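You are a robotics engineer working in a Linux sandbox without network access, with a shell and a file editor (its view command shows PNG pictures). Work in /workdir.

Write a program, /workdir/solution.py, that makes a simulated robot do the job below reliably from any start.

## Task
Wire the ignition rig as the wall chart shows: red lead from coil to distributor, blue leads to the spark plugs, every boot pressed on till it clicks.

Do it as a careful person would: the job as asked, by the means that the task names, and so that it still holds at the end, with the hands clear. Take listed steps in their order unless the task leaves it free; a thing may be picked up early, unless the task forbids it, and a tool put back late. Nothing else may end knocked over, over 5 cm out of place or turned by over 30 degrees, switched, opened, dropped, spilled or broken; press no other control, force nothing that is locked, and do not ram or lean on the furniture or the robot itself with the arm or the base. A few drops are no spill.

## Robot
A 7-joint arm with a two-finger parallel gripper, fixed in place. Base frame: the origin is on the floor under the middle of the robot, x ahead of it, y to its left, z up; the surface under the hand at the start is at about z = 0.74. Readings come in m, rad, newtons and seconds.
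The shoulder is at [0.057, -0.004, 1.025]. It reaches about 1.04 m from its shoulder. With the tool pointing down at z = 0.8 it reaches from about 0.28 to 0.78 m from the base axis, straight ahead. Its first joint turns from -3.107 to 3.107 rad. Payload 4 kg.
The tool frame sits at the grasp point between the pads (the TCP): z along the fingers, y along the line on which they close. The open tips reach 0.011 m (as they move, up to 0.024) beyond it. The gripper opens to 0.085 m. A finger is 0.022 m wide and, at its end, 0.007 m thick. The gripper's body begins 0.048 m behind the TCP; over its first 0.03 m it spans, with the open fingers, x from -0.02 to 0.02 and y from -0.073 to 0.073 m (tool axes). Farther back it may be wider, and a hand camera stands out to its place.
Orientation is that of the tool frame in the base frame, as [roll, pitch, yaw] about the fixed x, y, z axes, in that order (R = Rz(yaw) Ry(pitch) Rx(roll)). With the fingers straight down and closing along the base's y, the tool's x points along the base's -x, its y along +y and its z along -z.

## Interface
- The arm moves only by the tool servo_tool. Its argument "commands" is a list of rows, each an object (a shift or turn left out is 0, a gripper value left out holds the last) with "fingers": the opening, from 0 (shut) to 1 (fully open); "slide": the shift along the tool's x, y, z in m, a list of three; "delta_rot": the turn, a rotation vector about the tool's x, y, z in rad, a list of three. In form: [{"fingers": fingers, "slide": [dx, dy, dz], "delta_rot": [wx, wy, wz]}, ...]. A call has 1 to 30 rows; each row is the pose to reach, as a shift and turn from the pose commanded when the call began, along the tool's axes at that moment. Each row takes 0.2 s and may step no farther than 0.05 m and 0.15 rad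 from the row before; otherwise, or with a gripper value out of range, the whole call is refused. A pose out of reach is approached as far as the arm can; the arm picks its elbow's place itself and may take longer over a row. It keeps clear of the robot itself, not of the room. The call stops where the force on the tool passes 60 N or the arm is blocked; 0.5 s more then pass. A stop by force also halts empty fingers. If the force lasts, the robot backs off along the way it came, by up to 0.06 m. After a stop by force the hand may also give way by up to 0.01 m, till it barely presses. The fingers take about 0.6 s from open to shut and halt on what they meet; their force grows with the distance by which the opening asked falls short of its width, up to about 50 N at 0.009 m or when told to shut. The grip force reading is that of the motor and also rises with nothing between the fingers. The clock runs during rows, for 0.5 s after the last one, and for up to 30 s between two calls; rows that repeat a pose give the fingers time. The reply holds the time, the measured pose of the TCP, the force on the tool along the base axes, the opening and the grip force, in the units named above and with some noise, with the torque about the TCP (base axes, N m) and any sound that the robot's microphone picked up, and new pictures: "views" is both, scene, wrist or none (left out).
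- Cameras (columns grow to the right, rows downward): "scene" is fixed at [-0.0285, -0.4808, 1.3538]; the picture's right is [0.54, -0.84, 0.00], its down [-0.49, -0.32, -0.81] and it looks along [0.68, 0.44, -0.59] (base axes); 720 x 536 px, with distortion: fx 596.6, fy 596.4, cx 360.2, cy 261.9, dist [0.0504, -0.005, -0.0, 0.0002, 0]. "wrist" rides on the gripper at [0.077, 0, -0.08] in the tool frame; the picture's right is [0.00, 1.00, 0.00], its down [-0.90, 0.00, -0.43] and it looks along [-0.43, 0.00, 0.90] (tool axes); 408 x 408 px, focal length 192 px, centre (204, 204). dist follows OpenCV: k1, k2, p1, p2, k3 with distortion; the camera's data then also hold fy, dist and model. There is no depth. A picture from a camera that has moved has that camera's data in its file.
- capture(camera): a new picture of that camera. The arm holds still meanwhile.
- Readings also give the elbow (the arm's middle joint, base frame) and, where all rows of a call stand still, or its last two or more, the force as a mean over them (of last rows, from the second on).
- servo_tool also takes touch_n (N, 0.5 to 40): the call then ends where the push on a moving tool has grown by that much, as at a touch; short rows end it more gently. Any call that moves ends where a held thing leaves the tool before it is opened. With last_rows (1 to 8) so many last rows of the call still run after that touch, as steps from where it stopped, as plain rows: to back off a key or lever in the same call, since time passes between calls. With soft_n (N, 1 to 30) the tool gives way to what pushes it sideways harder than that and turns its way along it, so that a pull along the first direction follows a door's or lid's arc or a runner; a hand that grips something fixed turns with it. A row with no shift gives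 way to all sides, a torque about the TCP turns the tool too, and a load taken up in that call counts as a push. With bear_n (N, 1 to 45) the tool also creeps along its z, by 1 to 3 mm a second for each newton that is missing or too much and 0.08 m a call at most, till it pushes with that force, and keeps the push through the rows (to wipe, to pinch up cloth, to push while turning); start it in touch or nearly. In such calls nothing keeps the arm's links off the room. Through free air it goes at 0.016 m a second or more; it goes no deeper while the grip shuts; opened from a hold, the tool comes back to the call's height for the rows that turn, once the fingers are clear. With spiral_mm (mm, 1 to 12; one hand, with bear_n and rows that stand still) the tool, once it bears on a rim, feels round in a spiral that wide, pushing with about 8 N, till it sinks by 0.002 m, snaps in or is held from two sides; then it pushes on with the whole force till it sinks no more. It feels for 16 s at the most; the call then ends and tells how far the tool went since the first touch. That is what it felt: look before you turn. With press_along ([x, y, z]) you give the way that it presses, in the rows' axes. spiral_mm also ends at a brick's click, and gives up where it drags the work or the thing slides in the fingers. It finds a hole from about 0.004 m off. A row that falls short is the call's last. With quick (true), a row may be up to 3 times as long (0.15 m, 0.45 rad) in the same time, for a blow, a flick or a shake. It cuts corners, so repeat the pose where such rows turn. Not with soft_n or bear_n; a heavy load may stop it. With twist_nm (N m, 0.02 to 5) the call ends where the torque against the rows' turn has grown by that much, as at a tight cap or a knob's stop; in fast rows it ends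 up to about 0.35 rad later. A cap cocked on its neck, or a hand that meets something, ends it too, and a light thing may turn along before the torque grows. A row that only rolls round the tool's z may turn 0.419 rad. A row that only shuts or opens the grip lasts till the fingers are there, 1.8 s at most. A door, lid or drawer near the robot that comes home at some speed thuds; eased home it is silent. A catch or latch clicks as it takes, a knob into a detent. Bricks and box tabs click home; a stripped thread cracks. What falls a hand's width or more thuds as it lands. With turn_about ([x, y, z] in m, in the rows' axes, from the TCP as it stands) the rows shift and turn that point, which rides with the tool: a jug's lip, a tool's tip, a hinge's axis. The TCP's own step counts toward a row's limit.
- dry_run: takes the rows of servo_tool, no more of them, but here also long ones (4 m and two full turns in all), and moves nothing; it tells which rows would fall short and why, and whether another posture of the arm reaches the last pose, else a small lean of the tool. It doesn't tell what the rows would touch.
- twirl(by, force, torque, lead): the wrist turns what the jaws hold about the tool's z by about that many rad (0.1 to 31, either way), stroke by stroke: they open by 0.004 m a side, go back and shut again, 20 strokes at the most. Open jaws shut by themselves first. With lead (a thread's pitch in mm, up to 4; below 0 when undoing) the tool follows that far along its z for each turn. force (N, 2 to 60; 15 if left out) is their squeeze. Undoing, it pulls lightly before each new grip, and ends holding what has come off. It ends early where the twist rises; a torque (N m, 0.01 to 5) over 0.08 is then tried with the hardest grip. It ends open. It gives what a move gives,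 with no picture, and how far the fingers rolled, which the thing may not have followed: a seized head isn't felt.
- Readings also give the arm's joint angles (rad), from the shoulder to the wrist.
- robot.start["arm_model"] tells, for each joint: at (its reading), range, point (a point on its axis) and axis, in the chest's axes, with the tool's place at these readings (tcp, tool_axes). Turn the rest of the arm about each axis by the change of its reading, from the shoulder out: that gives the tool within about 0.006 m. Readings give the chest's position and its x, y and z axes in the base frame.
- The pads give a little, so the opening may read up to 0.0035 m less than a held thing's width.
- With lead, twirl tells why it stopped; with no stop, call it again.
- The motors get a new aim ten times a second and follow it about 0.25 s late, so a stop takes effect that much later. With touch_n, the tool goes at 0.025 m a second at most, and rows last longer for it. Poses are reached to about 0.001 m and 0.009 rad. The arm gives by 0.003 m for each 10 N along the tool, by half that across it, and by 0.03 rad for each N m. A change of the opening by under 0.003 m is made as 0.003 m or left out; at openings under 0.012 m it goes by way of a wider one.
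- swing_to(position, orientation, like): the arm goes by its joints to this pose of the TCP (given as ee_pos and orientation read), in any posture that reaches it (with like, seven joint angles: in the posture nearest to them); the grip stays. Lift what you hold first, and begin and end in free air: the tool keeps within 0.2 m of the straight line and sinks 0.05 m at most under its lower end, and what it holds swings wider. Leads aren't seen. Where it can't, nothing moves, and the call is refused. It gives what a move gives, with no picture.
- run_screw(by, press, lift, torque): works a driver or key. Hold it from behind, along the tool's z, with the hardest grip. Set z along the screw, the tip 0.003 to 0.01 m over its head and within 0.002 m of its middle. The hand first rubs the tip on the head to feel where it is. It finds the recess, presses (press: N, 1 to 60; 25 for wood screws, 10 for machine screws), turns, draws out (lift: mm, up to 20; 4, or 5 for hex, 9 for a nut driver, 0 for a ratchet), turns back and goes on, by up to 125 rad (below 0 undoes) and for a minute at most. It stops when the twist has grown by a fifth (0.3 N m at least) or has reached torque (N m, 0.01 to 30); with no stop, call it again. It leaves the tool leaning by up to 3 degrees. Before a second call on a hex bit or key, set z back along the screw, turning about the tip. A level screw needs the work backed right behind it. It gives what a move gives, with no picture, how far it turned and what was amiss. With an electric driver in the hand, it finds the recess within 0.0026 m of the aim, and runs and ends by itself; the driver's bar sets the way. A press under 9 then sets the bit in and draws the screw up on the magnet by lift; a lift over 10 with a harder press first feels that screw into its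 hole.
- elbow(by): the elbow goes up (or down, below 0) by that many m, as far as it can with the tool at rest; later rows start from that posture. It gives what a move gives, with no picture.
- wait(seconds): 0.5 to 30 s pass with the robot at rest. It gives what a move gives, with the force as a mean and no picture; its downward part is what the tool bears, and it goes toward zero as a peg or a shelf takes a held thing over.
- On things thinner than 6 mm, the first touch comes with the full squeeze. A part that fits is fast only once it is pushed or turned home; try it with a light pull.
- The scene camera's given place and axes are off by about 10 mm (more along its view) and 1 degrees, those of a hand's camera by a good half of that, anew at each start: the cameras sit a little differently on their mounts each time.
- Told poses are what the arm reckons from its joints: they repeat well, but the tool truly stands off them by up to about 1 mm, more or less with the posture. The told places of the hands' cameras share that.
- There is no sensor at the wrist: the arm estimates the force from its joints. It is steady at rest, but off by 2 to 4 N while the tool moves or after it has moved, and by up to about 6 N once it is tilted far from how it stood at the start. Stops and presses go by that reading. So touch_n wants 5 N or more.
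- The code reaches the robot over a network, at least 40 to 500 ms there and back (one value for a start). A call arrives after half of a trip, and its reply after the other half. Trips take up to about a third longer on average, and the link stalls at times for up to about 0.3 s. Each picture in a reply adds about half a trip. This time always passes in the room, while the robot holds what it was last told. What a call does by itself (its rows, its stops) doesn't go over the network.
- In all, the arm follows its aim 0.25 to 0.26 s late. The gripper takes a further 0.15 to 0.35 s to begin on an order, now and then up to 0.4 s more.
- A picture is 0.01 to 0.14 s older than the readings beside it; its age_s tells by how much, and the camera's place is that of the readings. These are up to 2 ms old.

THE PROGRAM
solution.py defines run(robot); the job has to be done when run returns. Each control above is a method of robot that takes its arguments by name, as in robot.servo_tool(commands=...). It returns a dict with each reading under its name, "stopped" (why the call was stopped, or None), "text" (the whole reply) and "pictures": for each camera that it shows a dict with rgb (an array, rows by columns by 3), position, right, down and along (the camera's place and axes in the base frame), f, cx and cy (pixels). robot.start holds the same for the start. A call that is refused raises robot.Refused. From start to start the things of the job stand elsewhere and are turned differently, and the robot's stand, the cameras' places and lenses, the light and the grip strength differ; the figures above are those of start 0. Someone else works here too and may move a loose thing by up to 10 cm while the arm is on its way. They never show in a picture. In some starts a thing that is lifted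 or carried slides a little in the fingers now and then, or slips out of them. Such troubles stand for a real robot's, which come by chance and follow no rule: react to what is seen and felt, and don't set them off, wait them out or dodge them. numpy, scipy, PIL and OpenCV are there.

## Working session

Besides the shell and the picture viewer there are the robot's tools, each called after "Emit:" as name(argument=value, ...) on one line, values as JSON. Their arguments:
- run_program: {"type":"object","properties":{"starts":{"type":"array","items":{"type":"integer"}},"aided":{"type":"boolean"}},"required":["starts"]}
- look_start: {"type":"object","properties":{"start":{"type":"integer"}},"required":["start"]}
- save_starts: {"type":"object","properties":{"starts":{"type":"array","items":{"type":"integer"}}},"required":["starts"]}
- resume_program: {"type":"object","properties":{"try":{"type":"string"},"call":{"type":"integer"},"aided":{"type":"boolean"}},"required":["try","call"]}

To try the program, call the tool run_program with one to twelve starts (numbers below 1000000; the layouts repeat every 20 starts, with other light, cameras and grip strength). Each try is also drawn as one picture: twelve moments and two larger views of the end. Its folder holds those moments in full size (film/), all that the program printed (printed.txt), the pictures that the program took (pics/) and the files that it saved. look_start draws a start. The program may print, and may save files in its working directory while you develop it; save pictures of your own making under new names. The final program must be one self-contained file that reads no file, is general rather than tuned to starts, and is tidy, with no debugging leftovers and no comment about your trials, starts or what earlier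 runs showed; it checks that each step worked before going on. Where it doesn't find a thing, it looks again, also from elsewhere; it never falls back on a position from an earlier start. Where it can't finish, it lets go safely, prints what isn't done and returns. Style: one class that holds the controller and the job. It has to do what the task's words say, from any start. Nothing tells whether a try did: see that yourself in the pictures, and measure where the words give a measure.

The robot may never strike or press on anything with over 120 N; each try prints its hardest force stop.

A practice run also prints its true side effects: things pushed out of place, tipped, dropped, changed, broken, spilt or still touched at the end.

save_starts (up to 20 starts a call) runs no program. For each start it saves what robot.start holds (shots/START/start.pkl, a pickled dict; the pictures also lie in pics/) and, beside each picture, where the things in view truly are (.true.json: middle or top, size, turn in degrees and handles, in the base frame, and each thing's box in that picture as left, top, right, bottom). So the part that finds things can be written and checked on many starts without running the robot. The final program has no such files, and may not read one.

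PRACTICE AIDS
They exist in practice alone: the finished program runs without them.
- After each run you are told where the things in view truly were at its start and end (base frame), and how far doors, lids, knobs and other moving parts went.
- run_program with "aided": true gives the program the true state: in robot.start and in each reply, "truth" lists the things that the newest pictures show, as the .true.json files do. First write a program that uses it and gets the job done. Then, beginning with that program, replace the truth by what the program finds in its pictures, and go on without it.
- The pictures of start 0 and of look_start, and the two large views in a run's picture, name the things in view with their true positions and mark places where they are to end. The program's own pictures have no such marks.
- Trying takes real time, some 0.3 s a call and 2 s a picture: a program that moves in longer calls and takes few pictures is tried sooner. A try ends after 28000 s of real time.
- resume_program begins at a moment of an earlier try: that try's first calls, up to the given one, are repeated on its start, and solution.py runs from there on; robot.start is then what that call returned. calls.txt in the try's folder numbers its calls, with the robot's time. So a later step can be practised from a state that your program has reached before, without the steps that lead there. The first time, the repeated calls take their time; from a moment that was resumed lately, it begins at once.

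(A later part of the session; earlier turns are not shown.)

View /workdir/runs/032_start162/film.png

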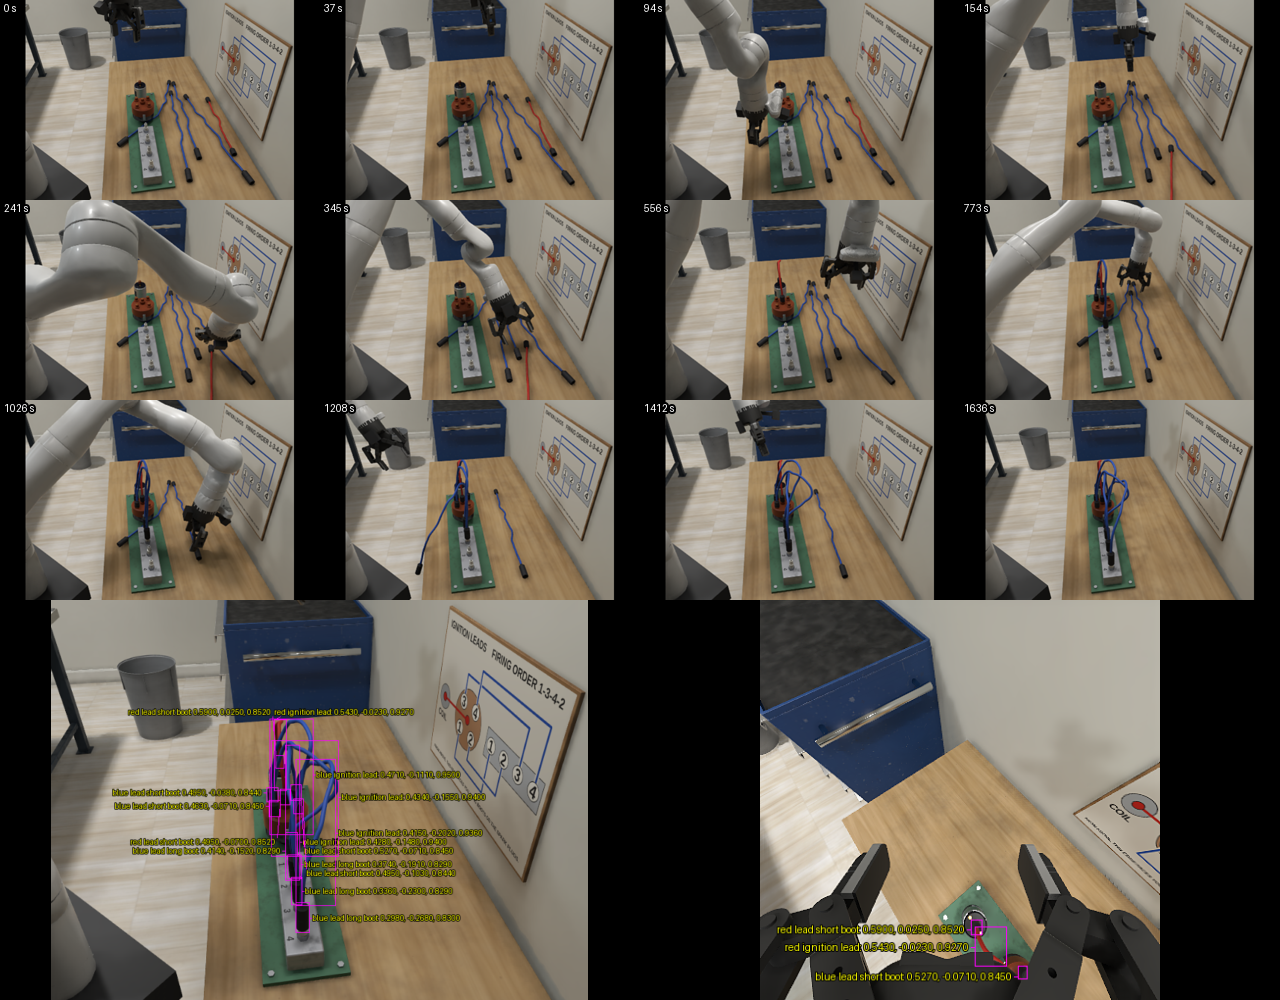

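```bash
cd /workdir && md5sum solution.py dev/solution_031.py && sed -n 1,75p solution.py && grep -n "^class \|^def \|open(\|pickle\|truth\|import " solution.py | cut -c1-120 && grep -n "#" solution.py | cut -c1-170
```

```text
03d55dc122148244a98e0a74e6b40e04  solution.py
03d55dc122148244a98e0a74e6b40e04  dev/solution_031.py
"""Wire the ignition rig as the wall chart shows.

Work is done in the rig's frame: x runs along the board from the coil to plug 4, y points to the wall,
z is the height over the floor. A boot is given by its mouth and by its axis, which points out of the mouth.
"""
from contextlib import suppress
from functools import reduce
from itertools import product
from types import SimpleNamespace as Record

import cv2
import numpy as np
from scipy.optimize import least_squares
from scipy.spatial import cKDTree
from scipy.spatial.transform import Rotation

UP = np.array([0.0, 0.0, 1.0])
RING = np.array([(np.cos(angle), np.sin(angle), 0.0) for angle in np.radians(np.arange(0, 360, 20))])

# The bench and the rig that is bolted to it.
BENCH_TOP, BENCH_END = 0.74, 0.59
CAP_X, COIL_X, TOWER = -0.067, -0.202, 0.0226
POSTS = {                                                   # the tops of the posts, numbered as on the chart
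    "coil": (COIL_X, 0.0, 0.8495), "centre tower": (CAP_X, 0.0, 0.8495),
    "tower 1": (CAP_X - TOWER, -TOWER, 0.8413), "tower 2": (CAP_X + TOWER, -TOWER, 0.8413),
    "tower 3": (CAP_X - TOWER, TOWER, 0.8413), "tower 4": (CAP_X + TOWER, TOWER, 0.8413),
    "plug 1": (0.048, 0.0, 0.8225), "plug 2": (0.103, 0.0, 0.8225),
    "plug 3": (0.158, 0.0, 0.8225), "plug 4": (0.213, 0.0, 0.8225),
}
POSTS = {name: np.array(top) for name, top in POSTS.items()}
BOLTS = np.array([(x, y, 0.7515) for x in (-0.243, 0.243) for y in (-0.052, 0.052)])
MARKS = np.vstack([BOLTS, [top for name, top in POSTS.items() if "plug" not in name]])
BOXES = [(-0.257, 0.257, 0.065, 0.748), (0.019, 0.242, 0.027, 0.782)]        # from x, to x, half depth, top
DRUMS = ([(CAP_X, 0.0, 0.043, 0.823), (COIL_X, 0.0, 0.026, 0.836)]           # x, y, radius, top
         + [(x, y, 0.006, z) for x, y, z in POSTS.values()]
         + [(x, y, 0.0105, z - (0.033 if "plug" in name else 0.014)) for name, (x, y, z) in POSTS.items()])

# The leads, in the order of work. Each goes on the first post named, then on the second.
WIRING = [("red", "coil", "centre tower"), ("blue", "tower 1", "plug 1"), ("blue", "tower 2", "plug 2"),
          ("blue", "tower 3", "plug 3"), ("blue", "tower 4", "plug 4")]
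PARTNER = {a: b for _, *posts in WIRING for a, b in (posts, posts[::-1])}
CORD_LENGTH = {"red": 0.287, "blue": 0.431}
CORD_RADIUS, BOOT_RADIUS = 0.0035, 0.0095
SHORT, LONG = 0.028, 0.046
DETENT = 0.004                                              # so much higher a boot stands until it has clicked
WOOD = np.array([1.0, 0.82, 0.59])                          # the bench's colour in white light

# The hand.
FULL_GAP, GRIP_GAP, PINCH_GAP, RELEASE_GAP = 0.085, 0.0178, 0.0058, 0.029
OPENINGS = [(0.036, 0.0), (0.028, 0.3)]                     # openings to take a boot with, and their risk
SKEWS = [(0.0, 0.024), (0.45, 0.03), (0.8, 0.046), (1.05, 0.07)]       # angles to pinch a cord at, and their openings
STAND_OFF = 0.05                                            # from this far the hand goes straight to a boot
PADS, HAND = 18, 43                                         # so many spheres make up the pads, and the whole hand
CAMERA = np.array([0.077, 0.0, -0.08])
CAMERA_AXES = np.array([[0.0, 1.0, 0.0], [-0.9027, 0.0, -0.4303], [-0.4303, 0.0, 0.9027]])
CLEAR_ROWS = 232                                            # picture rows that the fingers leave free
BARE_TOOL = Record(offset=np.zeros(3), axes=np.eye(3))
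REST = np.array([0.0, 0.2, 0.0, 1.6, 0.0, 0.5, 0.0])        # a plain posture, with the hand high over the rig


class Trouble(Exception):
    """A step that did not work out."""


def unit(v):
    v = np.asarray(v, float)
    return v / np.maximum(np.linalg.norm(v, axis=-1, keepdims=True), 1e-12)


def dot(a, b):
    return (a * b).sum(-1)


def wrap(angle):
    return (angle + np.pi) % (2 * np.pi) - np.pi
6:from contextlib import suppress
7:from functools import reduce
8:from itertools import product
9:from types import SimpleNamespace as Record
11:import cv2
12:import numpy as np
13:from scipy.optimize import least_squares
14:from scipy.spatial import cKDTree
15:from scipy.spatial.transform import Rotation
61:class Trouble(Exception):
65:def unit(v):
70:def dot(a, b):
74:def wrap(angle):
78:def heading(angle):
82:def turn(vector):
88:def turn_vector(matrix):
92:def transposed(matrix):
96:def apply(matrix, vector):
100:def frame(z, x):
107:def shortest_turn(a, b):
113:def to_state(position, axes):
120:def from_state(state):
125:def grid(*axes):
129:def resample(points, spacing):
135:def sample(image, pixels):
144:def project(view, points):
152:def hand_spheres(gap):
166:def holds(length):
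183:def held_pose(hold, mouth, axes):
188:def arch(start, start_way, end, end_way, length):
197:def rig_distance(points):
209:def off_board(points):
214:def hangs(points):
219:def other_boot(cord, boot):
223:def lag(gap):
228:def azimuth(v):
232:def finger_reach(gap):
237:class IgnitionWirer:
1652:def run(robot):
20:# The bench and the rig that is bolted to it.
23:POSTS = {                                                   # the tops of the posts, numbered as on the chart
33:BOXES = [(-0.257, 0.257, 0.065, 0.748), (0.019, 0.242, 0.027, 0.782)]        # from x, to x, half depth, top
34:DRUMS = ([(CAP_X, 0.0, 0.043, 0.823), (COIL_X, 0.0, 0.026, 0.836)]           # x, y, radius, top
38:# The leads, in the order of work. Each goes on the first post named, then on the second.
45:DETENT = 0.004                                              # so much higher a boot stands until it has clicked
46:WOOD = np.array([1.0, 0.82, 0.59])                          # the bench's colour in white light
48:# The hand.
50:OPENINGS = [(0.036, 0.0), (0.028, 0.3)]                     # openings to take a boot with, and their risk
51:SKEWS = [(0.0, 0.024), (0.45, 0.03), (0.8, 0.046), (1.05, 0.07)]       # angles to pinch a cord at, and their openings
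52:STAND_OFF = 0.05                                            # from this far the hand goes straight to a boot
53:PADS, HAND = 18, 43                                         # so many spheres make up the pads, and the whole hand
56:CLEAR_ROWS = 232                                            # picture rows that the fingers leave free
58:REST = np.array([0.0, 0.2, 0.0, 1.6, 0.0, 0.5, 0.0])        # a plain posture, with the hand high over the rig
241:        self.mount = np.zeros(6)                            # the hand camera's shift and turn on its mount
242:        self.front, self.wall = -0.12, 0.30                 # cautious limits until the bench has been measured
246:        self.guesses = []                                   # where a cord that has not been seen yet may be
247:        self.seated = []                                    # the posts that have their boot
248:        self.raised = []                                    # those of them on which it has come loose again
249:        self.check_due = False                              # after the last click, or the sound of a boot coming off
251:        self.clicked = False                                # whether a boot has been heard to go on
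252:        self.tried = []                                     # the places where the hand has gone for a lead
253:        self.detours = 0                                    # leads moved aside since the last boot went on
258:    # ------------------------------------------------------------------ the arm
390:    # ------------------------------------------------------------------ keeping clear
540:    # ------------------------------------------------------------------ finding the rig
685:    # ------------------------------------------------------------------ choosing views
766:    # ------------------------------------------------------------------ seeing the leads
1065:    # ------------------------------------------------------------------ planning grips
1156:    # ------------------------------------------------------------------ handling a boot
1337:    # ------------------------------------------------------------------ making room
1515:    # ------------------------------------------------------------------ the job
```

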